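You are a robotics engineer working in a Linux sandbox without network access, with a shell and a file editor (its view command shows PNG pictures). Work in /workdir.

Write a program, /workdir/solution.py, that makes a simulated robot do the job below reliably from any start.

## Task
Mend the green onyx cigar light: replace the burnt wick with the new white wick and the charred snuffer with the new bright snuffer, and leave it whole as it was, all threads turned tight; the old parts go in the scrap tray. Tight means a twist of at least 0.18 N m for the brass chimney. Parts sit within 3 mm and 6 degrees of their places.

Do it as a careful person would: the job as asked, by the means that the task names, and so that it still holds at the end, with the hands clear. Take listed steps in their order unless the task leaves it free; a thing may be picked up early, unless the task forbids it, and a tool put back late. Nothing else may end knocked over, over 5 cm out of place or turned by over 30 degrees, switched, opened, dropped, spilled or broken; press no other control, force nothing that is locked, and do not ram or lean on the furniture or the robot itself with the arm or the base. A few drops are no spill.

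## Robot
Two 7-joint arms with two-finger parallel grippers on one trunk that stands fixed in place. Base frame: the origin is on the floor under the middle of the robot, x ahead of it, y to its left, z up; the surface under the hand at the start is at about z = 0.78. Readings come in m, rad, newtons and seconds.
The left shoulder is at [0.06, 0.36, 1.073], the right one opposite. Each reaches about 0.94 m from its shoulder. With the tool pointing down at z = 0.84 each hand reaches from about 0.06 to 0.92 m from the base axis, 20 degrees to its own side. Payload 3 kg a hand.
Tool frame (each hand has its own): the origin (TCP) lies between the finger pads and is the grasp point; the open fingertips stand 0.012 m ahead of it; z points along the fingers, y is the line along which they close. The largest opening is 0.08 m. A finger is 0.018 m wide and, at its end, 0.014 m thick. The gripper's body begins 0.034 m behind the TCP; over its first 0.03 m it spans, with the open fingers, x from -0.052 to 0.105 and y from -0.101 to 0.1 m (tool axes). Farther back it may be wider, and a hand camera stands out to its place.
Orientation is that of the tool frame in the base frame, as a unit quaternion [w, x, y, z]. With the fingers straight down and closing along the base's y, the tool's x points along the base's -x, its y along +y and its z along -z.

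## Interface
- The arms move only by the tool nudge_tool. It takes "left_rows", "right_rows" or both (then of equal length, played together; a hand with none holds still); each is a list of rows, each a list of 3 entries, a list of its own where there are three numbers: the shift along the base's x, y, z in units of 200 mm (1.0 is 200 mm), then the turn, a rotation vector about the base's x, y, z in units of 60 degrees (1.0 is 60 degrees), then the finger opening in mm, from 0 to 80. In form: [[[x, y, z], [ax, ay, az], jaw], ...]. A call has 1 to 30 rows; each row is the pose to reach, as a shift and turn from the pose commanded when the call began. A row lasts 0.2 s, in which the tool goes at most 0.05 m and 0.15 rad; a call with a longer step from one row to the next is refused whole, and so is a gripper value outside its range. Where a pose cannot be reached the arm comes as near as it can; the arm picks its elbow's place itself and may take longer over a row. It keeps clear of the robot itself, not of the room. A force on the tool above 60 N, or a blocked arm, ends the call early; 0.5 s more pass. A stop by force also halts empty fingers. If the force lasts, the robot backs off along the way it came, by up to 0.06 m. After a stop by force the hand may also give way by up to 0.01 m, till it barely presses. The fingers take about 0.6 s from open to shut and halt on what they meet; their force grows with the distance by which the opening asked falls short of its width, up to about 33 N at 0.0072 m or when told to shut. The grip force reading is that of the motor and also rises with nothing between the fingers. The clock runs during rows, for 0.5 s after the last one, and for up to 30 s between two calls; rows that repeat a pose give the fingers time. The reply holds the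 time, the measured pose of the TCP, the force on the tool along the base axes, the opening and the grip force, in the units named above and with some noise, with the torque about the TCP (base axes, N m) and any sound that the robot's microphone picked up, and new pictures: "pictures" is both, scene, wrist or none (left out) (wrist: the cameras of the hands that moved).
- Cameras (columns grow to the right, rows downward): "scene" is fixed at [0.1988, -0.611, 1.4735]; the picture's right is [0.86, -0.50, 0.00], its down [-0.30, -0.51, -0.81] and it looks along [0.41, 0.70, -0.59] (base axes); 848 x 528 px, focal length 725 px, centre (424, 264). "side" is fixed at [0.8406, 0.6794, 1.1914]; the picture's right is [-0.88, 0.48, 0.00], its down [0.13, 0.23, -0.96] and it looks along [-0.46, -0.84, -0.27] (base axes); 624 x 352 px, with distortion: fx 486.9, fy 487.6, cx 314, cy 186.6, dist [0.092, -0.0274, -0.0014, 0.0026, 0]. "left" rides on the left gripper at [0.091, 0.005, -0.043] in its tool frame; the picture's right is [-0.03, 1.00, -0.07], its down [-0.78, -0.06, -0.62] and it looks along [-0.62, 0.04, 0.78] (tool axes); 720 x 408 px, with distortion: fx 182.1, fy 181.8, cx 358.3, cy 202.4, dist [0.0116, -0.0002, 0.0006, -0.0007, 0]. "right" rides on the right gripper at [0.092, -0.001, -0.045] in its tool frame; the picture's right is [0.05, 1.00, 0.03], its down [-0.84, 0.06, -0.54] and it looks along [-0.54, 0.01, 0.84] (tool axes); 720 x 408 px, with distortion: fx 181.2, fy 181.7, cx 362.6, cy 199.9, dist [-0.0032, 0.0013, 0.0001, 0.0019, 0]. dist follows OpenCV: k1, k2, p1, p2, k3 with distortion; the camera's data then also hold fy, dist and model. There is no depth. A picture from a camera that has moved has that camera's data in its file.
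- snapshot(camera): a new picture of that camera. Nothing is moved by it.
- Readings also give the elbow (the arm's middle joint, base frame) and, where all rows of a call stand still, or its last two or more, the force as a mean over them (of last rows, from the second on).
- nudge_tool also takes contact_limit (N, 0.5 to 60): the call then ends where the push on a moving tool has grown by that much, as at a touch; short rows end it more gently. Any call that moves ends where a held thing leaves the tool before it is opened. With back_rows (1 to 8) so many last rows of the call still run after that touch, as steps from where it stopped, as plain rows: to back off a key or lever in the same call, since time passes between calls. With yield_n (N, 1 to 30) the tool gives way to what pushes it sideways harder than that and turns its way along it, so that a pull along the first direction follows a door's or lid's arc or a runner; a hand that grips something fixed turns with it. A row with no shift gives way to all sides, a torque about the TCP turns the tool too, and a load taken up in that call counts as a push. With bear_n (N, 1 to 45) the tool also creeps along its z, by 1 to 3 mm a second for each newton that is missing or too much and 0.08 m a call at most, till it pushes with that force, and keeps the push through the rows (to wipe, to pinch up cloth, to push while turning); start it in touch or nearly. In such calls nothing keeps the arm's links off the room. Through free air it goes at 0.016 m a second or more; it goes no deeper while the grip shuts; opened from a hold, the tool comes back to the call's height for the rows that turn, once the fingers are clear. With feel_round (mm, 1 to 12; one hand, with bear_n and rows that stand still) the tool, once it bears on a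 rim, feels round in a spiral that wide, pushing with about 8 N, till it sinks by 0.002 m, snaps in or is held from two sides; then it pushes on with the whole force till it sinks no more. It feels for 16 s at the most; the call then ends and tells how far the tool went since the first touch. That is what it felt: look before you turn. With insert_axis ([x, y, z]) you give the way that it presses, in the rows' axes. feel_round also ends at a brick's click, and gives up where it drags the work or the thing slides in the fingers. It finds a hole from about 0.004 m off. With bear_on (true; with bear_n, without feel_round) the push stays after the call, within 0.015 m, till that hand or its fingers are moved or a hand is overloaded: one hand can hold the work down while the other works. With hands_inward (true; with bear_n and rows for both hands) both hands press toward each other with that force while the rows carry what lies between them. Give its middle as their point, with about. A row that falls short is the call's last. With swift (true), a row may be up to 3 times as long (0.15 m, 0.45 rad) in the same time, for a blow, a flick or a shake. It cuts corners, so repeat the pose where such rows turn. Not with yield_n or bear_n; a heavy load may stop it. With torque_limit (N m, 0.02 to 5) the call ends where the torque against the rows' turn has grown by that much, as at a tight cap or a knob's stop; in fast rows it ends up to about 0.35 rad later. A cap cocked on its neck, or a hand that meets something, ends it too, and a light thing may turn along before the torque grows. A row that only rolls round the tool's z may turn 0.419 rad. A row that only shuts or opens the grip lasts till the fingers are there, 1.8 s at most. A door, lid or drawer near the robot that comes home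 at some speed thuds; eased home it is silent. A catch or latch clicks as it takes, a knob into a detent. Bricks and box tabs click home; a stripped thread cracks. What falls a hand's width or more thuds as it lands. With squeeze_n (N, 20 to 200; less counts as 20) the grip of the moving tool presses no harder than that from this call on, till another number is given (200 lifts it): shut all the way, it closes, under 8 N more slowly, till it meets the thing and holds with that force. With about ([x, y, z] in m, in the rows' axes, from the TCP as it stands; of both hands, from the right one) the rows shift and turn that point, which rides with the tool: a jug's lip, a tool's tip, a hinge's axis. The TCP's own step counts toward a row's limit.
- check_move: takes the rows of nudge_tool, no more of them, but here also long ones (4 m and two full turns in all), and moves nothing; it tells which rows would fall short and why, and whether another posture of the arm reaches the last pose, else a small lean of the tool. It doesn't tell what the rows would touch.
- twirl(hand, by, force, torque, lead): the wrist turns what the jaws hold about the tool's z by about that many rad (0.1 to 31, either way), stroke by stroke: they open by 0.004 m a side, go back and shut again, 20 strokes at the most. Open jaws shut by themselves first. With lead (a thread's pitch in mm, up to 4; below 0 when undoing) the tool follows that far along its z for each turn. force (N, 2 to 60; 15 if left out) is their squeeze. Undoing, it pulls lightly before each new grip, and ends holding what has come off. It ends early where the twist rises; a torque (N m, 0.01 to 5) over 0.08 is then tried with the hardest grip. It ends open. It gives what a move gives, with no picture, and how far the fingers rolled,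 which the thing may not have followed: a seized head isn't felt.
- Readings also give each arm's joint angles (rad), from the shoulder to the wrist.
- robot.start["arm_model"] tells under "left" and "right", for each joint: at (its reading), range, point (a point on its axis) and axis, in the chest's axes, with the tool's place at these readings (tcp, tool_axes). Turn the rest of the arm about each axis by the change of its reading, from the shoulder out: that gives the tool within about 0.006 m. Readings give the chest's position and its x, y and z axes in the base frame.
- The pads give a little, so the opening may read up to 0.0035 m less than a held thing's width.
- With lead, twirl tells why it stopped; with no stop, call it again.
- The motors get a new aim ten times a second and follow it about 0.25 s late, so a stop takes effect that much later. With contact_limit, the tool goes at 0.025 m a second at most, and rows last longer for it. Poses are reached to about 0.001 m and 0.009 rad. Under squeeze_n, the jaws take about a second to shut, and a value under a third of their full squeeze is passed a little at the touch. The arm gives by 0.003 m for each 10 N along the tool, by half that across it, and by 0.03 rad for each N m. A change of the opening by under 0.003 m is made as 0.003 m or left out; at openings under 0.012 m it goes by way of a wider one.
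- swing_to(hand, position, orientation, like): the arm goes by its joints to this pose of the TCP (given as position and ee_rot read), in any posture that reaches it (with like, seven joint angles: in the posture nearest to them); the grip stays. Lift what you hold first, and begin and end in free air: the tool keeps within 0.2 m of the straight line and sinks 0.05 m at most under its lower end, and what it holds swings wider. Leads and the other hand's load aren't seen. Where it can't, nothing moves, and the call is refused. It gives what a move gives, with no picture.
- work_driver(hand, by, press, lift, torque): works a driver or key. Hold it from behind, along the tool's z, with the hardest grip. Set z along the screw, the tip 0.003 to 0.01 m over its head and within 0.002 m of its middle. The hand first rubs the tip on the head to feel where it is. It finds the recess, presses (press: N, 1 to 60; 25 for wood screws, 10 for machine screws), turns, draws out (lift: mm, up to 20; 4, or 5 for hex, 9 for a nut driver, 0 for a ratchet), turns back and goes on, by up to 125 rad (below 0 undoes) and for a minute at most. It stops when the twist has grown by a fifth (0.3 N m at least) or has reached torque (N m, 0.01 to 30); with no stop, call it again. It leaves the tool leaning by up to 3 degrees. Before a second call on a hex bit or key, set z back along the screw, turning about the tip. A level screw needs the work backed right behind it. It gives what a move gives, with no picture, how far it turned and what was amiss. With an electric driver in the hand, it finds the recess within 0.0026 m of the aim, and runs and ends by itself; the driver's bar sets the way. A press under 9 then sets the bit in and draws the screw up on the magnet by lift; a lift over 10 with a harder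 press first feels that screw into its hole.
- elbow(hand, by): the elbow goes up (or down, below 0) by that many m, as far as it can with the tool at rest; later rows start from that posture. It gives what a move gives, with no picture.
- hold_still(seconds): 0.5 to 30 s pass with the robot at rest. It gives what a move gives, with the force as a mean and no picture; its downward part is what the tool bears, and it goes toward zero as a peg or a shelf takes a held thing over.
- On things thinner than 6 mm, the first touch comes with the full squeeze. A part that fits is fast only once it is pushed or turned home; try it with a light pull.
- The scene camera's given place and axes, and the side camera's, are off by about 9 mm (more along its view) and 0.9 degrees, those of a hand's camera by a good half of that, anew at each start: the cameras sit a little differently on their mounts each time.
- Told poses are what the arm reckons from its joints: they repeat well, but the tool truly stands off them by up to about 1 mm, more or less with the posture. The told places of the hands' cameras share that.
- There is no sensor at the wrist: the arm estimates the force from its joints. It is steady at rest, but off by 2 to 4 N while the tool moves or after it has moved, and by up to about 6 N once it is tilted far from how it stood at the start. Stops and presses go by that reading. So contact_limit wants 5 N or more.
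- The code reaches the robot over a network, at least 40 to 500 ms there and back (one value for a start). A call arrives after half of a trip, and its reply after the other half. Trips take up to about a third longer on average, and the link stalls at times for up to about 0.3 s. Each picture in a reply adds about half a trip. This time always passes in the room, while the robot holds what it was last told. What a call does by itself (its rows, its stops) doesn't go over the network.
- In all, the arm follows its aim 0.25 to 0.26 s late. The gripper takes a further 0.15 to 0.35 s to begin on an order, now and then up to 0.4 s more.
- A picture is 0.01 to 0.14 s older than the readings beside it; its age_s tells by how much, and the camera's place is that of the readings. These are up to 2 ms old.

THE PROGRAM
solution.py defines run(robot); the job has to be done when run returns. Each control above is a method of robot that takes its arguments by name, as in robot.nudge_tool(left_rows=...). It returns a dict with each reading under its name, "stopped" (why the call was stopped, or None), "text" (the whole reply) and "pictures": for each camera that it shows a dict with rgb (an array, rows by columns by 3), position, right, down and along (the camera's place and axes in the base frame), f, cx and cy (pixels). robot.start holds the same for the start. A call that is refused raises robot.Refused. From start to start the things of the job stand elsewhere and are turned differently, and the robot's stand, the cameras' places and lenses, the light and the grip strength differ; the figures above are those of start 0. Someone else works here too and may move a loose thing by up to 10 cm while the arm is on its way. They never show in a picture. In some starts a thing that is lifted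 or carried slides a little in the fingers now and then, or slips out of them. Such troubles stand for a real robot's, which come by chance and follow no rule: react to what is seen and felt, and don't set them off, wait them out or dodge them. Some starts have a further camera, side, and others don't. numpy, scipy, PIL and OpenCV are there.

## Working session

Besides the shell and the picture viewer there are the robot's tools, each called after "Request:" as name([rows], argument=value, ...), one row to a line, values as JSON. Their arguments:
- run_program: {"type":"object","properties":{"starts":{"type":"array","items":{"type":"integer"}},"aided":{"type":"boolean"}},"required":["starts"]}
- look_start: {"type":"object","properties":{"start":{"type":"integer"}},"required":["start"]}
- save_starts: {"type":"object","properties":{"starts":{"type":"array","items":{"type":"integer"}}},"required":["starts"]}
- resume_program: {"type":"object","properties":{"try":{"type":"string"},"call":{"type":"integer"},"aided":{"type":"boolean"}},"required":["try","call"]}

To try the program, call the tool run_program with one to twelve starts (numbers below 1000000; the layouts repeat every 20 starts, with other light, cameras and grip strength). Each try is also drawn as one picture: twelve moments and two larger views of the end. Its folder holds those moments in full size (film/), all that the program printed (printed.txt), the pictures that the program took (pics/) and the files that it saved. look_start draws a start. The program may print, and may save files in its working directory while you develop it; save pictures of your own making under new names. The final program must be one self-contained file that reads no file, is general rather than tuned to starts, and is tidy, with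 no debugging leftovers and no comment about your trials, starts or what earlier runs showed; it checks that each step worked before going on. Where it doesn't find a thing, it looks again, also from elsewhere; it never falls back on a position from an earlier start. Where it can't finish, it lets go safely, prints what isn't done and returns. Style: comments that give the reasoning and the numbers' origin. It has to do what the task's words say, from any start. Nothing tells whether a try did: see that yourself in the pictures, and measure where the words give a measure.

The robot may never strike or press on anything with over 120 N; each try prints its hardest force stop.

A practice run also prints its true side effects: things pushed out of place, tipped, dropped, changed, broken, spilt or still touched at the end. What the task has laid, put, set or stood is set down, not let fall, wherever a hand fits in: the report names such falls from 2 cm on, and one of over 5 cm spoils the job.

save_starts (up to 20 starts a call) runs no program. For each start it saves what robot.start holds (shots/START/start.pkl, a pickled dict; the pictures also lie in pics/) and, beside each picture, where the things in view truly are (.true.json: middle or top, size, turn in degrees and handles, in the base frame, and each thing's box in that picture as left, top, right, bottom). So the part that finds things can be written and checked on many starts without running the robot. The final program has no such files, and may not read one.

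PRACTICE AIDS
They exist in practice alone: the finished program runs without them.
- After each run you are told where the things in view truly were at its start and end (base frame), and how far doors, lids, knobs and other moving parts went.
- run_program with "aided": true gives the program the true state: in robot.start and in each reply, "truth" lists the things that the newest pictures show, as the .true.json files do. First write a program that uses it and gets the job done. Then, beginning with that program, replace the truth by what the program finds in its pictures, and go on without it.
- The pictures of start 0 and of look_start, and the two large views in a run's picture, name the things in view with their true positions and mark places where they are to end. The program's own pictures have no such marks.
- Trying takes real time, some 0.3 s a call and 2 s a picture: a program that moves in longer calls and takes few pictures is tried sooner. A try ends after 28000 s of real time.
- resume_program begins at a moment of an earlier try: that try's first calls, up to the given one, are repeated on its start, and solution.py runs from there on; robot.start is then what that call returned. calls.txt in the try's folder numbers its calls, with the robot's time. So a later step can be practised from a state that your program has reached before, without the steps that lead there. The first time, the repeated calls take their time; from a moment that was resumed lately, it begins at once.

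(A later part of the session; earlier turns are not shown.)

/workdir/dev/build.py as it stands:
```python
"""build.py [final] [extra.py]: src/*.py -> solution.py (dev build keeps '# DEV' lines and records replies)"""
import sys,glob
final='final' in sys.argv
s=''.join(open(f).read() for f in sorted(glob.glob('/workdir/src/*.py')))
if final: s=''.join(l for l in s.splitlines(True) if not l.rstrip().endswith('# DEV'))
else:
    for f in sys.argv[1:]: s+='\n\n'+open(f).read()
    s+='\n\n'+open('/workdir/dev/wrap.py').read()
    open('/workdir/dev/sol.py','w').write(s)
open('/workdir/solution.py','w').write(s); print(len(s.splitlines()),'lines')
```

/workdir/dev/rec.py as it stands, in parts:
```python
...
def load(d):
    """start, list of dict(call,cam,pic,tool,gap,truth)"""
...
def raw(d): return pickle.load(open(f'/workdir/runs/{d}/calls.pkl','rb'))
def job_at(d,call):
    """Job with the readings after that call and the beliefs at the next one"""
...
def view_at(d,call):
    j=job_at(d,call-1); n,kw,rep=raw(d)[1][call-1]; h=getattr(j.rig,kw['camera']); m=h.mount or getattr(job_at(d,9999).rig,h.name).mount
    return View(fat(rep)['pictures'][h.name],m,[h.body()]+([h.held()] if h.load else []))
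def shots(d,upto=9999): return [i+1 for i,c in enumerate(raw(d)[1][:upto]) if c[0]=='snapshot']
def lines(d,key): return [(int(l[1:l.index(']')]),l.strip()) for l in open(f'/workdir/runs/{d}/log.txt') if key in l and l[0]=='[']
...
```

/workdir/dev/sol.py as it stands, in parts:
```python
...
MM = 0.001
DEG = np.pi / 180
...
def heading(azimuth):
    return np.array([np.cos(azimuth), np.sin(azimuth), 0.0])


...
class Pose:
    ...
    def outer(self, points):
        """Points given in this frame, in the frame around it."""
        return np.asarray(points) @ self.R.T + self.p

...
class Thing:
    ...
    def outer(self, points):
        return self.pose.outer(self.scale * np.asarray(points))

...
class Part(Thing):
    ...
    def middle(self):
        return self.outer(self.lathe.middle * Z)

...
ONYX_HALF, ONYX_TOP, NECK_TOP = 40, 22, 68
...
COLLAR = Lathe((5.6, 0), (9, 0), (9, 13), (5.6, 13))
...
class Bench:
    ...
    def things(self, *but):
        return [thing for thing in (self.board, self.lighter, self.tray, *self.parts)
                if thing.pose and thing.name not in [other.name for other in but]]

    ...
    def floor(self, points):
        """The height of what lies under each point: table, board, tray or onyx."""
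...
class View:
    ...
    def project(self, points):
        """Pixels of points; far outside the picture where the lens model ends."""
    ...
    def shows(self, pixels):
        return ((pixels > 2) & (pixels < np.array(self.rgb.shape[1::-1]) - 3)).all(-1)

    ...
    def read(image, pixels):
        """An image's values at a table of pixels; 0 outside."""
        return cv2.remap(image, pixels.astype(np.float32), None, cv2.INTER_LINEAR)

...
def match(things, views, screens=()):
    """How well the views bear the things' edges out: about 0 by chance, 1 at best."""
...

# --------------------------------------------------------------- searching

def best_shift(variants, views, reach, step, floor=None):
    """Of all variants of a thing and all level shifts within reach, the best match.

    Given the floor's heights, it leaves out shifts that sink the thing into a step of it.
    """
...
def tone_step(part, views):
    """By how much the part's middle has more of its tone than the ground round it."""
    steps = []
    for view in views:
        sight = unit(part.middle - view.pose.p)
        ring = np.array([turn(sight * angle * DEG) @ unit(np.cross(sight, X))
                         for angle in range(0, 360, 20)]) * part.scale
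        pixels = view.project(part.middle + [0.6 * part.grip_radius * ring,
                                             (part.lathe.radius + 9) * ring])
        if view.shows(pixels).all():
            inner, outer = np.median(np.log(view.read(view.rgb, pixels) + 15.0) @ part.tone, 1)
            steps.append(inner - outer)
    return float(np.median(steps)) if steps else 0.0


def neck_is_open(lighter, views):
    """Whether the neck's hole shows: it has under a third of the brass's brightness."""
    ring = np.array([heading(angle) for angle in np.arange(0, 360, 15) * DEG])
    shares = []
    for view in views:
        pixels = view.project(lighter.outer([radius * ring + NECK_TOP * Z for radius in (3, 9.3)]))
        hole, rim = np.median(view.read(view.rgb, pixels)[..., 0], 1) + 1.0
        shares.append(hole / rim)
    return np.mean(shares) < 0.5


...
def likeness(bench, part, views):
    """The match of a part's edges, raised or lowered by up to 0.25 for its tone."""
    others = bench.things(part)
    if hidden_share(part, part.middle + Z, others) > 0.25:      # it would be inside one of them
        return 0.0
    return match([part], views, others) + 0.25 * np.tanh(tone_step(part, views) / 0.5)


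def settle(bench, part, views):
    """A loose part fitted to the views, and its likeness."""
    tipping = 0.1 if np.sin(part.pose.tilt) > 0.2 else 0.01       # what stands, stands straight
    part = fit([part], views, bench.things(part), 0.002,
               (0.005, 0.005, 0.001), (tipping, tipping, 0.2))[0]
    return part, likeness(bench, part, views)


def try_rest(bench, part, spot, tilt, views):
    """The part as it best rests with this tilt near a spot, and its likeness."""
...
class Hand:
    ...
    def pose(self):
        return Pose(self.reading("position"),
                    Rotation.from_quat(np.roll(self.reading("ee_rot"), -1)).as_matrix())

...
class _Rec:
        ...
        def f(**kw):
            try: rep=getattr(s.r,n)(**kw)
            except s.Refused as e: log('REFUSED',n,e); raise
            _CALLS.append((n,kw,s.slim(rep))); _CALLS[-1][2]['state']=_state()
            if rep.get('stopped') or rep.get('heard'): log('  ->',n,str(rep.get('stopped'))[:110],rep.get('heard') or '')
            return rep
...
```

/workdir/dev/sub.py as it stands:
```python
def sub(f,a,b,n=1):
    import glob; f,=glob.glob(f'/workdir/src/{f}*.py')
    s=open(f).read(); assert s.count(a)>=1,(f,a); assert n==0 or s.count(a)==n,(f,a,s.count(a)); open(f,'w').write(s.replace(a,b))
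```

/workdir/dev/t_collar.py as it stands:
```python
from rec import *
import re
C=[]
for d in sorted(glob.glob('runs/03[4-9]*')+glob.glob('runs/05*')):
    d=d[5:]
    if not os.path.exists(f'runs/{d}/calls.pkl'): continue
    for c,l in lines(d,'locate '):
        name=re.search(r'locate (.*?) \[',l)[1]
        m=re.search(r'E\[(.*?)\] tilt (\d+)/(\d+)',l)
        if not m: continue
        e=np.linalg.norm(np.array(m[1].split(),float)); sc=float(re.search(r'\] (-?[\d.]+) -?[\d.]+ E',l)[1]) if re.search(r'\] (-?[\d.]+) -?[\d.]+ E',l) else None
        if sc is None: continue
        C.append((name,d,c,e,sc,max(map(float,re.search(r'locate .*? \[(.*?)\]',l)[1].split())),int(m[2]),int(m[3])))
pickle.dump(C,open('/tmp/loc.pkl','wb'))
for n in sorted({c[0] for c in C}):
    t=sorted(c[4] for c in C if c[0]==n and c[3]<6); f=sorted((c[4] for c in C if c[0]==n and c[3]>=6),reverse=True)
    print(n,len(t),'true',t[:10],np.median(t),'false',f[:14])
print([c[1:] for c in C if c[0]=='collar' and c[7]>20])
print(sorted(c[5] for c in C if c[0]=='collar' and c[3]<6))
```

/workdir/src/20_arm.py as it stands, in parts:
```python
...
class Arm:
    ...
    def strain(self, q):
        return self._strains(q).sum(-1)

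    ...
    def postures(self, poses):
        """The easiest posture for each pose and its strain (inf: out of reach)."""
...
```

View /workdir/v/a.jpg

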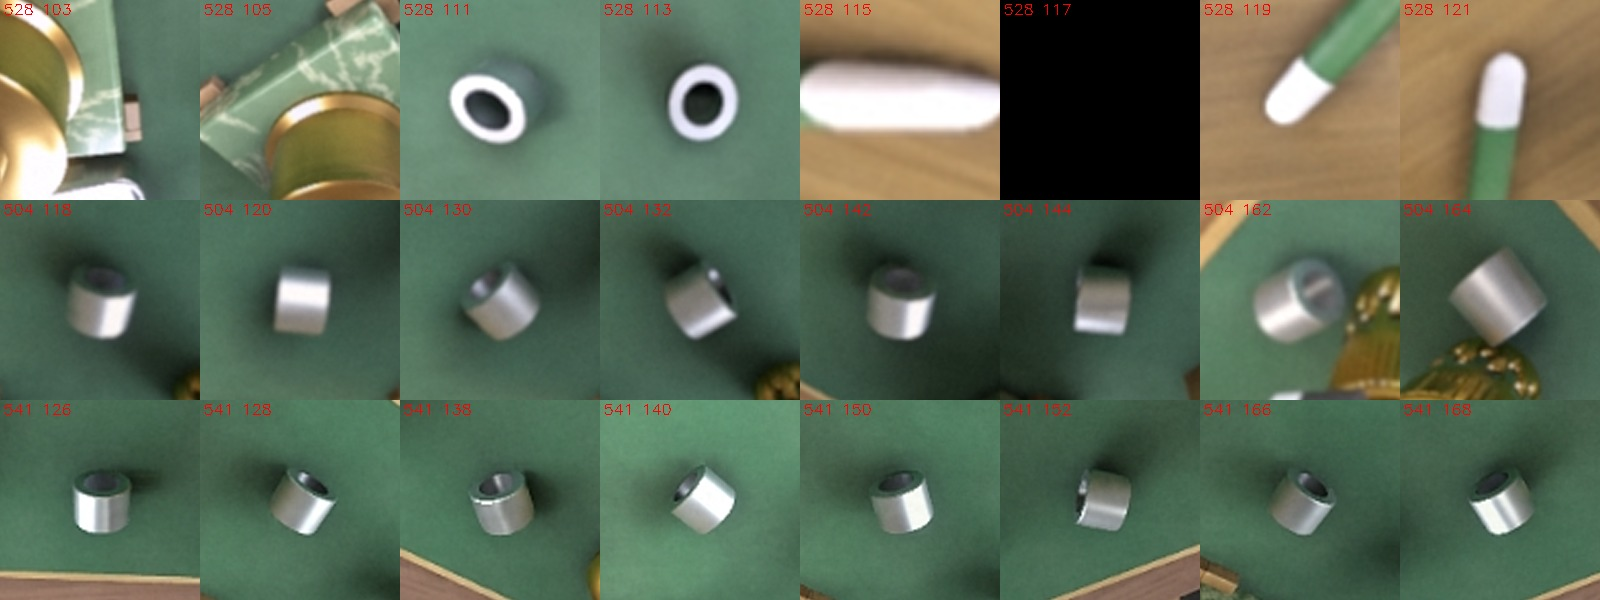

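```bash
cd /workdir && cat > /tmp/e.py <<'E'
from sub import sub
sub('47','''        pixels = view.project(part.middle + [0.6 * part.grip_radius * ring,
                                             (part.lathe.radius + 9) * ring])
        if view.shows(pixels).all():''','''        rings = part.middle + [0.6 * part.grip_radius * ring, (part.lathe.radius + 9) * ring]
        if part.lathe is COLLAR and part.pose.tilt < 45 * DEG:
            # Its bore is dark and its sides mirror the ground; only its top face is pale.
            rings[0] = part.outer(7.3 * CIRCLE + COLLAR.top * Z)
        pixels = view.project(rings)
        if view.shows(pixels).all():''')
sub('47','''    ring = np.array([heading(angle) for angle in np.arange(0, 360, 15) * DEG])
    shares = []
    for view in views:
        pixels = view.project(lighter.outer([radius * ring + NECK_TOP * Z for radius in (3, 9.3)]))
''','''    shares = []
    for view in views:
        pixels = view.project(lighter.outer(NECK_TOP * Z + [3 * CIRCLE, 9.3 * CIRCLE]))
''')
sub('47','''- searching

def best_shift''','''- searching

CIRCLE = np.array([heading(angle * DEG) for angle in range(0, 360, 20)])


def best_shift''')
E
dev/py /tmp/e.py; python3 dev/build.py; dev/py dev/t_collar.py >/dev/null
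cat > dev/t_loc.py <<'E'
from rec import *
import re,multiprocessing
C=pickle.load(open('/tmp/loc.pkl','rb'))
def do(d):
    out=[]
    try:
        c0=lines(d,' board ')[0][0]; first=[view_at(d,s) for s in shots(d,c0)[-6:]]
    except Exception as e: return []
    for name,dd,c,e,sc,*_ in C:
        if dd!=d: continue
        S=shots(d,c)[-2:]; j=job_at(d,S[-1]-1); b=j.bench; part=[p for p in b.parts if p.name==name][0]
        if not part.pose or S[-1]!=c: continue
        views=[view_at(d,s) for s in S]
        seen,score=settle(b,part,views); score+=.1*(score>.5)
        for _ in range(2):
            spot=np.array([*seen.middle[:2],b.floor(seen.middle)]); tries=[try_rest(b,part,spot,t*DEG,views) for t in part.rests]; seen,score=max([(seen,score),*tries],key=lambda p:p[1])
        tn={'collar':'steel wick collar','chimney':'brass chimney'}.get(name,name)
        T=[x for cc in raw(d)[1][:c] if cc[0]=='snapshot' for x in cc[2].get('truth') or [] if x['name']==tn][-1]
        out.append((name,d,c,np.linalg.norm(seen.outer(seen.lathe.top/2*Z)-T['centre'])/MM,score,likeness(b,seen,views),likeness(b,seen,first),round(seen.pose.tilt/DEG),T['tilt']))
    return out
with multiprocessing.Pool(2) as p: R=sum(p.map(do,sorted({c[1] for c in C if c[1]>='036'}),1),[])
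pickle.dump(R,open('/tmp/loc2.pkl','wb')); np.set_printoptions(precision=2,suppress=True,linewidth=200)
for n in sorted({c[0] for c in R}):
    t=[c for c in R if c[0]==n and c[3]<6]; f=sorted((c for c in R if c[0]==n and c[3]>=6),key=lambda c:-c[4])
    print(n,len(t),'true low',np.sort([c[4] for c in t])[:6],'earlier high',np.sort([c[6] for c in t])[-6:],'bad tilt',[c[1:3]+c[7:] for c in t if abs(c[7]-c[8])>25 and abs(c[7]-c[8])<155])
    print('   false',[f'{c[4]:.2f}/{c[6]:.2f}/{c[3]:.0f}' for c in f[:22] if c[4]>.5])
E
time dev/py dev/t_loc.py
```

```text
2210 lines
Still running in the background as job /tmp/bash_jobs.1000/b2a88d68a0cf (pid 10522).
```

```bash
cd /workdir && grep -n "REFUSED" runs/050_start537/log.txt | head -1; dev/lg 050_start537 112 150 | grep -v "absent" | head -48; sed -n '/^class Space/,$p' src/50_hands.py | grep -v "# DEV"
```

```text
52:[130] REFUSED swing_to it found no way there; nothing moved
[114] confirm burnt wick 0.71 [-0.2 -0.48 -0.28] E[-0.15 0.11 0.8 ] tilt 79/80
[119] lighter 2 0.51 [0.15 0.23 0. ] E[0.29 0.48 1.22]
[123] locate white wick [0.04 0.79 0.79] 0.89 0.72 E[0.11 0.37 0.76] tilt 90/90
[123] plan white wick right 6.78
[125] confirm white wick 0.66 [-0. 0.02 -0.12] E[0.12 0.38 0.64] tilt 90/90
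[127] grip white wick right pitch 70.00 off [-0.13 0.27 0.31] gap -0.97 [0.7 -1. -0.6] G 63.1
[129] swing
[130] REFUSED swing_to it found no way there; nothing moved
[130] TROUBLE swing_to was refused: it found no way there; nothing moved
[131] swing
[132] REFUSED swing_to it found no way there; nothing moved
[132] TROUBLE swing_to was refused: it found no way there; nothing moved
[133] swing
[134] REFUSED swing_to it found no way there; nothing moved
[134] TROUBLE swing_to was refused: it found no way there; nothing moved
[135] swing
[136] REFUSED swing_to it found no way there; nothing moved
[136] TROUBLE swing_to was refused: it found no way there; nothing moved
[140] held white wick E[-0.02 -0.83 2.79] tilt 75/69
[141] set down -1.44 [0.1 0.7 2.3]
[144] confirm white wick 0.71 [-0.88 -0.57 0.07] E[-0.36 1.07 0.44] tilt 79/80
[150] locate white wick [0.1 0.64 0.75] 0.88 0.81 E[0.32 0.38 -0.29] tilt 79/80
[154] locate white wick [0.11 0.61 0.75] 0.87 0.83 E[0.48 0.16 -0.2 ] tilt 79/80
[154] plan white wick right 5.58
[156] confirm white wick 0.71 [0.06 0.07 -0.2 ] E[0.54 0.22 -0.39] tilt 80/80
[158] grip white wick right pitch 70.00 off [0.49 -0.46 0.59] gap -0.97 [0.7 -1. -0.5] G 63.1
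[162] held white wick E[0.13 0.46 -0.42] tilt 0/1
[165] insert white wick [0.19 -0.15 -0.65] [0. -2. -0.3]
[171] lighter 2 0.47 [0. -0.06 0. ] E[0.29 0.43 1.22]
[171] seat white wick [0.25 0.05 0.03 0.06 0.11] [-0.06 0.5 0.13] 0.17 E[0.24 0.92 0.45] tilt 0/0
[176] locate collar [0.05 0.05] 0.06 0.08 E[9.99 35.83 1.19] tilt 0/0
[176] guess 0.72 E[0.83 -0.09 0.63] tilt 0/0
[183] locate collar [0.81 0.6 ] 0.91 0.34 E[0.57 -0.25 1.25] tilt 0/0
[183] plan collar right 3.44
[186] confirm collar 0.63 [-0. 0.1 -0.19] E[0.57 -0.14 1.06] tilt 0/0
[188] grip collar right pitch 0.00 off [-0.06 0.75 0.65] gap -0.89 [0.7 0. -1.8] G 62.9
[191] held collar E[-0.33 -0.68 1.06] tilt 0/0
[194] insert collar [0.3 0.16 10.39] [1.5 -0.5 -0.9]
[195] -> nudge_tool stopped in row 1 (right hand): it sank and bears again, or is held from two sides; the commanded pose is now t 
[195] felt [-0.2 -0.24 -0.11]
[201] lighter 2 0.50 [-0.21 -0.49 0. ] E[0.08 -0.07 1.22]
[201] seat collar [0.63 0.63 0.05 0.17 0.53] [0.13 0.4 -0.25] 1.07 E[0.21 -0.67 -0.08] tilt 1/0
[205] locate chimney [0.86 0.46] 0.97 0.74 E[-0.44 0.23 0.33] tilt 0/0
[205] beads 2.42 0.74 E[-0.44 0.23 0.33] tilt 0/0
[205] plan chimney right 1.50
[207] confirm chimney 0.88 [0.01 0.04 0.08] E[-0.43 0.27 0.4 ] tilt 0/0
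[209] grip chimney right pitch 0.00 off [-0.11 -0.41 0.21] gap -1.38 [0.2 0.3 -0.7] G 63.7
[212] held chimney E[0.16 -0.35 0.2 ] tilt 0/0
class Space:
    """What one hand has to keep clear of, and the ways through it."""

    CLUTTER_HEIGHT = 0.19   # m: swabs and tools stand up to this high beside and behind the board
    MARGINS = np.array([1] * 6 + [5] * 7)   # mm, for the fingers and for the rest of the hand

    def __init__(self, bench, hand, *but, others=None, shared=False):
        """All things but those named count, and the other arm unless others take its place.

        In a shared space both hands work together, so each wrist keeps to its own side.
        """
        self.bench, self.hand, self.shared = bench, hand, shared
        others = [hand.other] if others is None else others
        self.points = np.vstack([thing.cloud() for thing in bench.things(*but) + others])

    def room(self, pose, gap):
        """The mm that the hand has to spare at this pose, up to 20."""
        boxes = gripper_boxes(round(gap / MM))
        corners = pose.outer(boxes.corners * MM)
        over_floor = (corners[..., 2] - self.bench.floor(corners)).min(1) / MM - self.MARGINS
        if over_floor[:6].min() < -0.3:     # the fingertips have to go all but down to the floor
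            return over_floor.min()
        local = pose.inner(self.points) / MM
        near = local[(abs(local - (28, 0, -110)) < (105, 127, 145)).all(1)]
        return min(20, over_floor[6:].min(), (boxes.distances(near) - self.MARGINS).min())

    def exposure(self, pose, posture):
        """A cost for reaching low beside or behind the board, where unseen things stand.

        It grows steeply once the free strip round the board is crossed: some
        4 cm at its ends and 14 cm behind it. Brushes and cloths may lie in that
        strip too, but they end under 15 mm above the board.
        """
        board, points = self.bench.board, gripper_boxes(0).cloud[::7]
        body = pose.outer(points[points[:, 2] <= -34] * MM)
        x, y, z = board.inner(np.vstack([body, self.hand.arm.cloud(posture)])).T
        behind, beside = x - BOARD_HALF[0], abs(y) - BOARD_HALF[1]
        under = self.CLUTTER_HEIGHT / board.scale - z
        off_board = np.minimum(np.maximum(behind, beside), under)
        in_clutter = np.minimum(np.maximum(behind - 140, np.minimum(beside - 40, x)), under - 20)
        in_litter = np.minimum(off_board, 15 - z)
        return sum((depths.max(initial=0) / tolerance) ** 2
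                   for depths, tolerance in ((off_board, 70), (in_clutter, 15), (in_litter, 6)))

    def costs(self, poses, gaps, spare=0):
        """How awkward each pose is; inf where it touches something or is out of reach."""
        rooms = np.array(list(map(self.room, poses, np.broadcast_to(gaps, len(poses)))))
        costs = np.full(len(poses), np.inf)
        sides = np.array([-self.hand.side * unit(pose.axis[:2])[1] for pose in poses])
        free = np.flatnonzero((rooms > spare) & ((sides > 0.35) | (not self.shared)))
        if len(free):
            postures, strains = self.hand.arm.postures([poses[i] for i in free])
            for i, posture, strain in zip(free, postures, strains):
                if self.links_clear(posture):
                    costs[i] = (strain + 6 / (rooms[i] + 1) + self.exposure(poses[i], posture)
                                + 2 * self.hand.mishaps_near(poses[i]))
        return costs

    def links_clear(self, posture):
        links = self.hand.arm.links(posture)
        return (links[:, 2].min() - self.bench.board.pose.p[2] > Arm.LINK_RADIUS
                and np.linalg.norm(self.points - links[:, None], axis=2).min() > Arm.LINK_RADIUS)

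    def is_free(self, path):
        """Whether the hand and its load, even if that slides down, keep 6 mm off all things."""
        gap, load = max(self.hand.gap, self.hand.jaw), self.hand.load
        if load:
            cloud = load.cloud() / MM
            bounds = Boxes(np.c_[cloud.min(0), cloud.max(0)])
            if any(bounds.distances(pose.inner(self.points) / MM)[0] < 6
                   or load.at(pose * load.pose).underside < self.bench.floor(pose.p) + 6 * MM
                   for pose in [pose + -Hand.SLIDE * Z for pose in path] + path):
                return False
        return all(self.room(pose, gap) > 6 for pose in path)

    def route(self, goal, slack):
        """The lowest way up, across and down that is free: what slips out falls least.

        The arm may end with slack more strain than in its easiest posture there.
        """
        start, arm, now = self.hand.pose, self.hand.arm, self.hand.joints
        (easiest,), (strain,) = arm.postures([goal])
        exposure = max(self.exposure(start, now), self.exposure(goal, easiest)) + 0.7
        for rise in (0, 0.02, 0.04, 0.06, 0.09, 0.12, 0.16, 0.2, 0.25):
            level = min(start.p[2], goal.p[2]) + rise
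            a, b = (pose + max(0, level - pose.p[2]) * Z for pose in (start, goal))
            for whole_turns in (0, 1, -1):
                path = between(start, a) + between(a, b, 0.04, whole_turns) + between(b, goal)
                postures = arm.follow(now, path)
                if (postures and arm.strain(postures[-1]) < strain + slack
                        and max(map(self.exposure, path, postures)) < exposure
                        and self.is_free([a] + between(a, b, 0.01, whole_turns))
                        and all(map(self.links_clear, postures))):
                    return path
        return None

    def unwind(self):
        """Swings the arm into its easiest posture; high up, as a swing may sag by 5 cm."""
        hand = self.hand
        level = self.bench.board.pose.p[2] + self.CLUTTER_HEIGHT + 0.1
        with contextlib.suppress(Refusal):
            hand.go(hand.pose + max(0, level - hand.pose.p[2]) * Z)
        hand.rig.call("swing_to", hand=hand.name, position=hand.rest.p.tolist(),
                      orientation=np.roll(Rotation.from_matrix(hand.rest.R).as_quat(), 1).tolist(),
                      like=hand.arm.postures([hand.rest])[0][0].tolist())

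    def travel(self, *goals):
        """Takes the hand through free air to the first goal that it has a way to; returns it."""
        hand = self.hand
        if abs(hand.joints[2]) > 0.6:       # the elbow has drifted down to one side
            with contextlib.suppress(Refusal):
                hand.rig.call("elbow", hand=hand.name, by=0.2)
        for unwound in (False, True):
            for slack, hand.aim in itertools.product((0.8, 3), goals):
                path = self.route(hand.aim, slack)
                if path:
                    hand.cross(path)
                    return hand.aim
            if not unwound:
                self.unwind()
        hand.mishaps += 3 * goals       # unlike a chance mishap, this one would come again
        raise Trouble(f"the {hand.name} hand found no way")
```

```bash
cd /workdir && cat > /tmp/e2.py <<'E'
from rec import *
d='050_start537'
for c in (123,125,128,129,131,133,135,137,138,139,140):
    j=job_at(d,c); h=j.rig.right; n,kw,rep=raw(d)[1][c-1]
    print(c,n,h.pose.p,h.pose.axis,h.joints,round(float(h.arm.strain(h.joints)),1),rep['text'][:0])
print(h.rest.p,h.arm.postures([h.rest]),[x['range'] for x in raw(d)[0]['arm_model']['right']['joints']])
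E
dev/py /tmp/e2.py; grep -c "\] swing" runs/03[6-9]*/log.txt runs/05*/log.txt | grep -v ":0" | tr '\n' ' '; grep -l REFUSED runs/03[4-9]*/log.txt; sed -n '/^class Arm/,$p' src/20_arm.py | grep -v "# DEV" | head -90; sed -n 69,97p src/60_planning.py; cat /tmp/bash_jobs.1000/b2a88d68a0cf/stdout
```

```text
123 snapshot [ 0.4  -0.16  0.8 ] [-0.01  0.   -1.  ] [-0.07  0.25  0.48  2.7  -0.48  0.24 -1.22] 0.4 
125 snapshot [ 0.4  -0.19  0.78] [ 0.06  0.34 -0.94] [-0.55  0.45  0.79  2.83 -0.09 -0.14 -1.15] 1.1 
128 nudge_tool [ 0.4  -0.19  0.77] [ 0.06  0.33 -0.94] [-0.44  0.5   0.69  2.81 -0.07 -0.18 -1.17] 1.0 
129 elbow [ 0.4  -0.19  0.77] [ 0.06  0.33 -0.94] [-0.28  0.51  0.32  2.64 -1.32 -0.19 -0.08] 0.5 
131 elbow [ 0.4  -0.19  1.03] [ 0.05  0.33 -0.94] [-2.36  0.6   2.71  2.79  0.07  0.72 -1.05] 5.0 
133 elbow [ 0.4  -0.19  1.03] [ 0.06  0.33 -0.94] [-2.35  0.6   2.71  2.79  0.07  0.72 -1.05] 5.0 
135 elbow [ 0.4  -0.19  1.03] [ 0.06  0.33 -0.94] [-2.35  0.6   2.71  2.79  0.07  0.72 -1.05] 5.0 
137 elbow [ 0.4  -0.19  1.03] [ 0.06  0.33 -0.94] [-2.35  0.6   2.71  2.79  0.07  0.72 -1.05] 5.0 
138 nudge_tool [ 0.42 -0.12  0.8 ] [ 0.23  0.12 -0.97] [-0.37  0.42  0.72  2.56 -1.57  0.22 -3.47] 1.2 
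139 nudge_tool [ 0.42 -0.12  0.8 ] [ 0.23  0.11 -0.97] [-0.35  0.45  0.7   2.53 -1.61  0.24 -3.57] 1.5 
140 snapshot [ 0.42 -0.12  0.8 ] [ 0.23  0.11 -0.97] [-0.35  0.45  0.7   2.53 -1.61  0.24 -3.57] 1.5 
runs/037_start13/log.txt:1 runs/037_start16/log.txt:1 runs/038_start6/log.txt:4 runs/039_start44/log.txt:1 runs/039_start49/log.txt:1 runs/050_start528/log.txt:1 runs/050_start537/log.txt:4 runs/051_start528/log.txt:1 runs/035_start14/log.txt
runs/035_start16/log.txt
class Arm:
    """The joints of one arm: which poses it reaches, and in what posture."""

    LIMIT_MARGIN = 0.10     # rad that every joint keeps from its stops
    LINK_RADIUS = 0.075     # m: half the forearm's thickness, and a little more

    def __init__(self, model, chest):
        self.zero = np.array(model["at"])
        self.low, self.high = np.array(model["range"]).T
        self.points = chest.outer(model["point"])
        self.axes = unit(np.array(model["axis"]) @ chest.R.T)
        self.tool = chest * Pose(model["tcp"], np.array(model["tool_axes"]).T)
        self.cross = np.array([np.cross(np.eye(3), axis) for axis in self.axes])
        self.shoulder = self.points[0]

    def forward(self, q):
        """For rows of joint angles: TCPs, tool axes, joint points, joint axes."""
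        R, shift = np.tile(np.eye(3), (len(q), 1, 1)), np.zeros((len(q), 3))
        points, axes = [], []
        for i, K in enumerate(self.cross):
            points.append(R @ self.points[i] + shift)
            axes.append(R @ self.axes[i])
            angle = (q[:, i] - self.zero[i])[:, None, None]
            R = R @ (np.eye(3) + np.sin(angle) * K + (1 - np.cos(angle)) * (K @ K))
            shift = points[-1] - R @ self.points[i]
        return R @ self.tool.p + shift, R @ self.tool.R, np.stack(points, 1), np.stack(axes, 1)

    def _step(self, q, p, R, ease=0.0):
        """One damped least-squares step toward p, R; also how far off q was.

        With ease, the spare freedom is spent on lowering the strain.
        """
        tcp, tool, points, axes = self.forward(q)
        lever = 0.3     # m: weighs a turn against a shift
        error = np.hstack([p - tcp, lever * turn_vector(R @ tool.transpose(0, 2, 1))])
        Jt = np.concatenate([np.cross(axes, tcp[:, None] - points), lever * axes], 2)
        J = Jt.transpose(0, 2, 1)
        drift = np.clip(-ease * (self._strains(q + 1e-4) - self._strains(q)) / 1e-4, -0.3, 0.3)
        wanted = error[..., None] - J @ drift[..., None]
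        dq = drift + (Jt @ np.linalg.solve(J @ Jt + 2e-4 * np.eye(6), wanted))[..., 0]
        dq /= np.maximum(1, np.abs(dq).max(1, keepdims=True) / 0.6)
        return np.clip(q + dq, self.low, self.high), np.linalg.norm(error, axis=1)

    def _room(self, q):
        """How far each joint may still go. Straight moves roll the forearm by 2.2 rad at most."""
        room = np.minimum(q - self.low, self.high - q)
        room[..., 4] = 2.2 - abs(q[..., 4])
        return room

    def _strains(self, q):
        """A cost for each joint: nearness to a stop, a dropped elbow, a rolled forearm."""
        return (4 * np.maximum(0.6 - self._room(q), 0) ** 2
                + np.array([0, 0, 0.5, 0, 0.05, 0, 0]) * q ** 2)

    def strain(self, q):
        return self._strains(q).sum(-1)

    def _sound(self, q):
        """Off the stops, and bent at the elbow (it is straight at 0.47 rad)."""
        return (self._room(q).min(1) > self.LIMIT_MARGIN) & (q[:, 3] > 0.75)

    def postures(self, poses):
        """The easiest posture for each pose and its strain (inf: out of reach)."""
        wrists = [(0.0, 0.8), (1.4, 1.3), (-1.4, 1.3)]     # first guesses for joints 5 and 6
        p = np.repeat([pose.p for pose in poses], len(wrists), 0)
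        R = np.repeat([pose.R for pose in poses], len(wrists), 0)
        q = np.array([[0, 0.3, 0, 1.9, a, b, 0] for a, b in wrists] * len(poses))
        reach = p - 0.2 * R[:, :, 2] - self.shoulder
        q[:, 0] = np.arctan2(reach[:, 1], reach[:, 0]) * self.axes[0, 2]
        middle = (self.low[6] + self.high[6]) / 2
        for i in range(32):
            if i % 4 == 0 and i < 16:
                # Let the last joint take up the roll at once, by either way round.
                _, tool, _, axes = self.forward(q)
                rest = tool.transpose(0, 2, 1) @ R
                roll = np.arctan2(rest[:, 1, 0] - rest[:, 0, 1], rest[:, 0, 0] + rest[:, 1, 1])
                q[:, 6] += roll * (axes[:, 6] * tool[:, :, 2]).sum(1)
                q[:, 6] = (q[:, 6] - middle + np.pi) % (2 * np.pi) + middle - np.pi
            q, error = self._step(q, p, R, ease=0.3 if i < 27 else 0.0)
        strain = np.where((error < MM) & self._sound(q), self.strain(q), np.inf)
        best = strain.reshape(len(poses), -1).argmin(1) + np.arange(len(poses)) * len(wrists)
        return q[best], strain[best]

    def follow(self, q, path):
        """The postures along a path from q, or None where the arm would jam."""
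        q, postures = np.array([q]), []
        for pose in path:
            for _ in range(3):
                q, error = self._step(q, pose.p, pose.R)
            if error[0] > 3 * MM or np.minimum(q - self.low, self.high - q).min() < 0.02:
def cheapest(space, poses, gaps, extra=0.0):
    """The least cost among the poses, then the best few of them, if any can be taken.

    Of equals, the one with the least turning comes first.
    """
    now = space.hand.pose
    costs = space.costs(poses, gaps) + extra + [0.1 * now.angle_to(pose) for pose in poses]
    least = costs.min(initial=np.inf)
    return least, [poses[i] for i in np.argsort(costs)[:8] if costs[i] < least + 3]


def plan_put(space, grip, goals):
    """The cheapest tool poses that bring a held part to one of the (cost, pose) goals."""
    return cheapest(space, [pose for _, goal in goals for pose in grip.around(goal)],
                    grip.opening, np.repeat([cost for cost, _ in goals], len(ROLLS)))


def plan_pick(space, part, grips, put_cost):
    """The cost, tool pose and grip that are best for taking a part and then putting it."""
    best = np.inf, None, None
    for grip in grips:
        if grip.cost + 0.6 < best[0]:       # even the easiest two poses cost 0.6
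            cost, poses = cheapest(space, grip.around(part.pose), grip.opening, grip.cost)
            if cost < best[0]:
                cost += put_cost(grip)
            if cost < best[0]:
                best = cost, poses[0], grip
    return best

2210 linesTraceback (most recent call last):
  File "/tmp/e2.py", line 6, in <module>
    print(h.rest.p,h.arm.postures([h.rest]),[x['range'] for x in raw(d)[0]['arm_model']['right']['joints']])
                                                                 ~~~~~~~~~~~~~~~~~~~~~~~~~~~~~~~^^^^^^^^^^
KeyError: 'joints'
```

```bash
cd /workdir && ps aux --sort=-%cpu | head -6 | cut -c1-150; free -m; dmesg 2>/dev/null | tail -3
```

```text
USER       PID %CPU %MEM    VSZ   RSS TTY      STAT START   TIME COMMAND
root         1  0.3  0.3  66592 14108 ?        S<Ll 09:42   2:26 /process_api --firecracker-init --addr 0.0.0.0:2024 --max-ws-buffer-size 32768 --bloc
root        55  0.1  0.0      0     0 ?        S    09:42   1:03 [kswapd0]
               total        used        free      shared  buff/cache   available
Mem:            3983        3799         275          13          66         184
Swap:              0           0           0
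```

```bash
cd /workdir && kill -- -$(cat /tmp/bash_jobs.1000/b2a88d68a0cf/pid); sleep 1; python3 - <<'E'
s=open('dev/t_loc.py').read()
s=s.replace("with multiprocessing.Pool(2) as p:","with multiprocessing.Pool(2,maxtasksperchild=1) as p:").replace("        if dd!=d: continue","        if dd!=d or (e<6 and sc>.85 and name!='collar') or (e>6 and sc<.4): continue\n        __import__('gc').collect()")
open('dev/t_loc.py','w').write(s)
E
ls -laS runs/0[35]*/calls.pkl | head -3; time timeout 560 dev/py dev/t_loc.py
```

```text
-rw-r--r-- 1 agent agent 91983194 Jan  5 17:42 runs/038_start40/calls.pkl
-rw-r--r-- 1 agent agent 82141636 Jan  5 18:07 runs/039_start51/calls.pkl
-rw-r--r-- 1 agent agent 77400050 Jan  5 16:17 runs/035_start19/calls.pkl
bright snuffer 13 true low [0.67 0.74 0.75 0.76 0.77 0.77] earlier high [0.59 0.6  0.68 0.74 0.82 0.83] bad tilt []
   false ['0.62/0.29/6']
burnt wick 12 true low [0.67 0.74 0.75 0.75 0.77 0.78] earlier high [0.01 0.02 0.02 0.03 0.04 0.27] bad tilt []
   false []
charred snuffer 2 true low [0.8  0.84] earlier high [0.08 0.2 ] bad tilt []
   false []
chimney 1 true low [0.82] earlier high [-0.01] bad tilt []
   false []
collar 65 true low [0.68 0.73 0.73 0.74 0.74 0.76] earlier high [0.02 0.02 0.02 0.02 0.23 0.24] bad tilt []
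   false ['0.84/0.75/248', '0.83/0.74/255', '0.81/0.65/256', '0.79/0.63/256', '0.79/0.72/248', '0.78/0.69/248', '0.78/-0.19/260', '0.77/0.70/255', '0.76/0.70/247', '0.75/0.69/248', '0.75/0.68/253', '0.73/-0.20/266', '0.71/-0.19/262', '0.70/-0.07/266', '0.69/-0.20/262', '0.69/-0.21/265', '0.67/-0.21/262', '0.66/-0.20/266', '0.65/-0.03/72', '0.64/-0.23/269', '0.63/0.67/255', '0.63/-0.07/266']
white wick 32 true low [0.35 0.37 0.39 0.4  0.4  0.41] earlier high [0.54 0.55 0.59 0.6  0.62 0.66] bad tilt []
   false ['0.52/0.00/105', '0.50/-0.00/100']
real	2m7.082s
user	3m54.198s
sys	0m6.251s
```

```bash
cd /workdir && python3 - <<'E'
s=open('dev/t_loc.py').read()
s=s.replace("(e<6 and sc>.85 and name!='collar')","(e<6 and sc>.7) or c>200 and '528' in d").replace(",T['tilt']))",",T['tilt'],match([seen],views,b.things(seen)),match([seen],first,b.things(seen)),settle(b,seen,first)[1],tone_step(seen,views)))").replace("c[1]>='036'","c[1]>='035'")
s=s[:s.index("for n in sorted({c[0] for c in R})")]+'''
for n in sorted({c[0] for c in R}):
    for lab,X in(('true',[c for c in R if c[0]==n and c[3]<8 and c[5]<.65]),('false',[c for c in R if c[0]==n and c[3]>=8 and max(c[5],c[9])>.42])):
        print(n,lab,' '.join(f'{c[1][1:3]}.{c[1][9:]}:{c[5]:.2f},{c[9]:.2f}/{c[6]:.2f},{c[11]:.2f}' for c in sorted(X,key=lambda c:-c[9])[:12]))
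'''
open('dev/t_loc2.py','w').write(s)
E
time timeout 560 dev/py dev/t_loc2.py
```

```text
bright snuffer true 50.504:0.62,0.41/0.29,0.32
bright snuffer false 
burnt wick true 
burnt wick false 39.42:0.46,0.38/0.42,0.45 39.42:0.45,0.36/0.44,0.46 39.42:0.42,0.29/0.44,0.44 39.42:0.42,0.29/0.35,0.34
charred snuffer true 
charred snuffer false 38.40:0.00,0.49/0.00,0.00 38.40:0.00,0.44/0.00,0.00 39.47:0.42,0.24/0.06,0.12
collar true 
collar false 50.528:0.78,0.54/-0.19,-0.19 50.528:0.76,0.52/0.70,0.73 50.528:0.74,0.51/0.75,0.75 51.528:0.75,0.51/0.68,0.73 51.528:0.73,0.50/0.74,0.75 51.528:0.71,0.48/0.65,0.73 50.528:0.69,0.47/0.72,0.76 51.528:0.69,0.47/0.63,0.72 50.528:0.68,0.46/0.69,0.73 51.528:0.69,0.45/-0.21,-0.12 51.528:0.67,0.45/0.70,0.74 50.528:0.65,0.43/0.69,0.73
white wick true 39.51:0.39,0.45/0.00,0.01 39.51:0.45,0.44/0.00,0.00 39.51:0.37,0.44/-0.00,0.01 39.51:0.35,0.44/-0.00,0.00 39.51:0.40,0.43/-0.00,0.00 39.51:0.40,0.42/0.00,0.00 39.51:0.41,0.39/0.01,0.00 39.51:0.41,0.39/0.01,0.00 35.19:0.53,0.34/0.54,0.55 35.14:0.41,0.24/-0.09,-0.09 35.7:0.31,0.22/-0.07,-0.08 35.19:0.38,0.20/-0.11,-0.07
white wick false 39.49:0.52,0.36/0.00,0.00 35.19:0.52,0.34/-0.02,-0.02 35.19:0.51,0.34/-0.02,-0.02 35.14:0.44,0.30/-0.01,-0.01 35.19:0.48,0.29/-0.02,-0.02 35.14:0.44,0.29/-0.01,-0.00 39.49:0.50,0.28/-0.00,-0.00 39.51:0.47,0.27/0.42,0.00 35.14:0.42,0.26/-0.01,-0.00 39.51:0.46,0.25/0.50,0.00
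real	1m34.648s
user	2m49.643s
sys	0m4.809s
```

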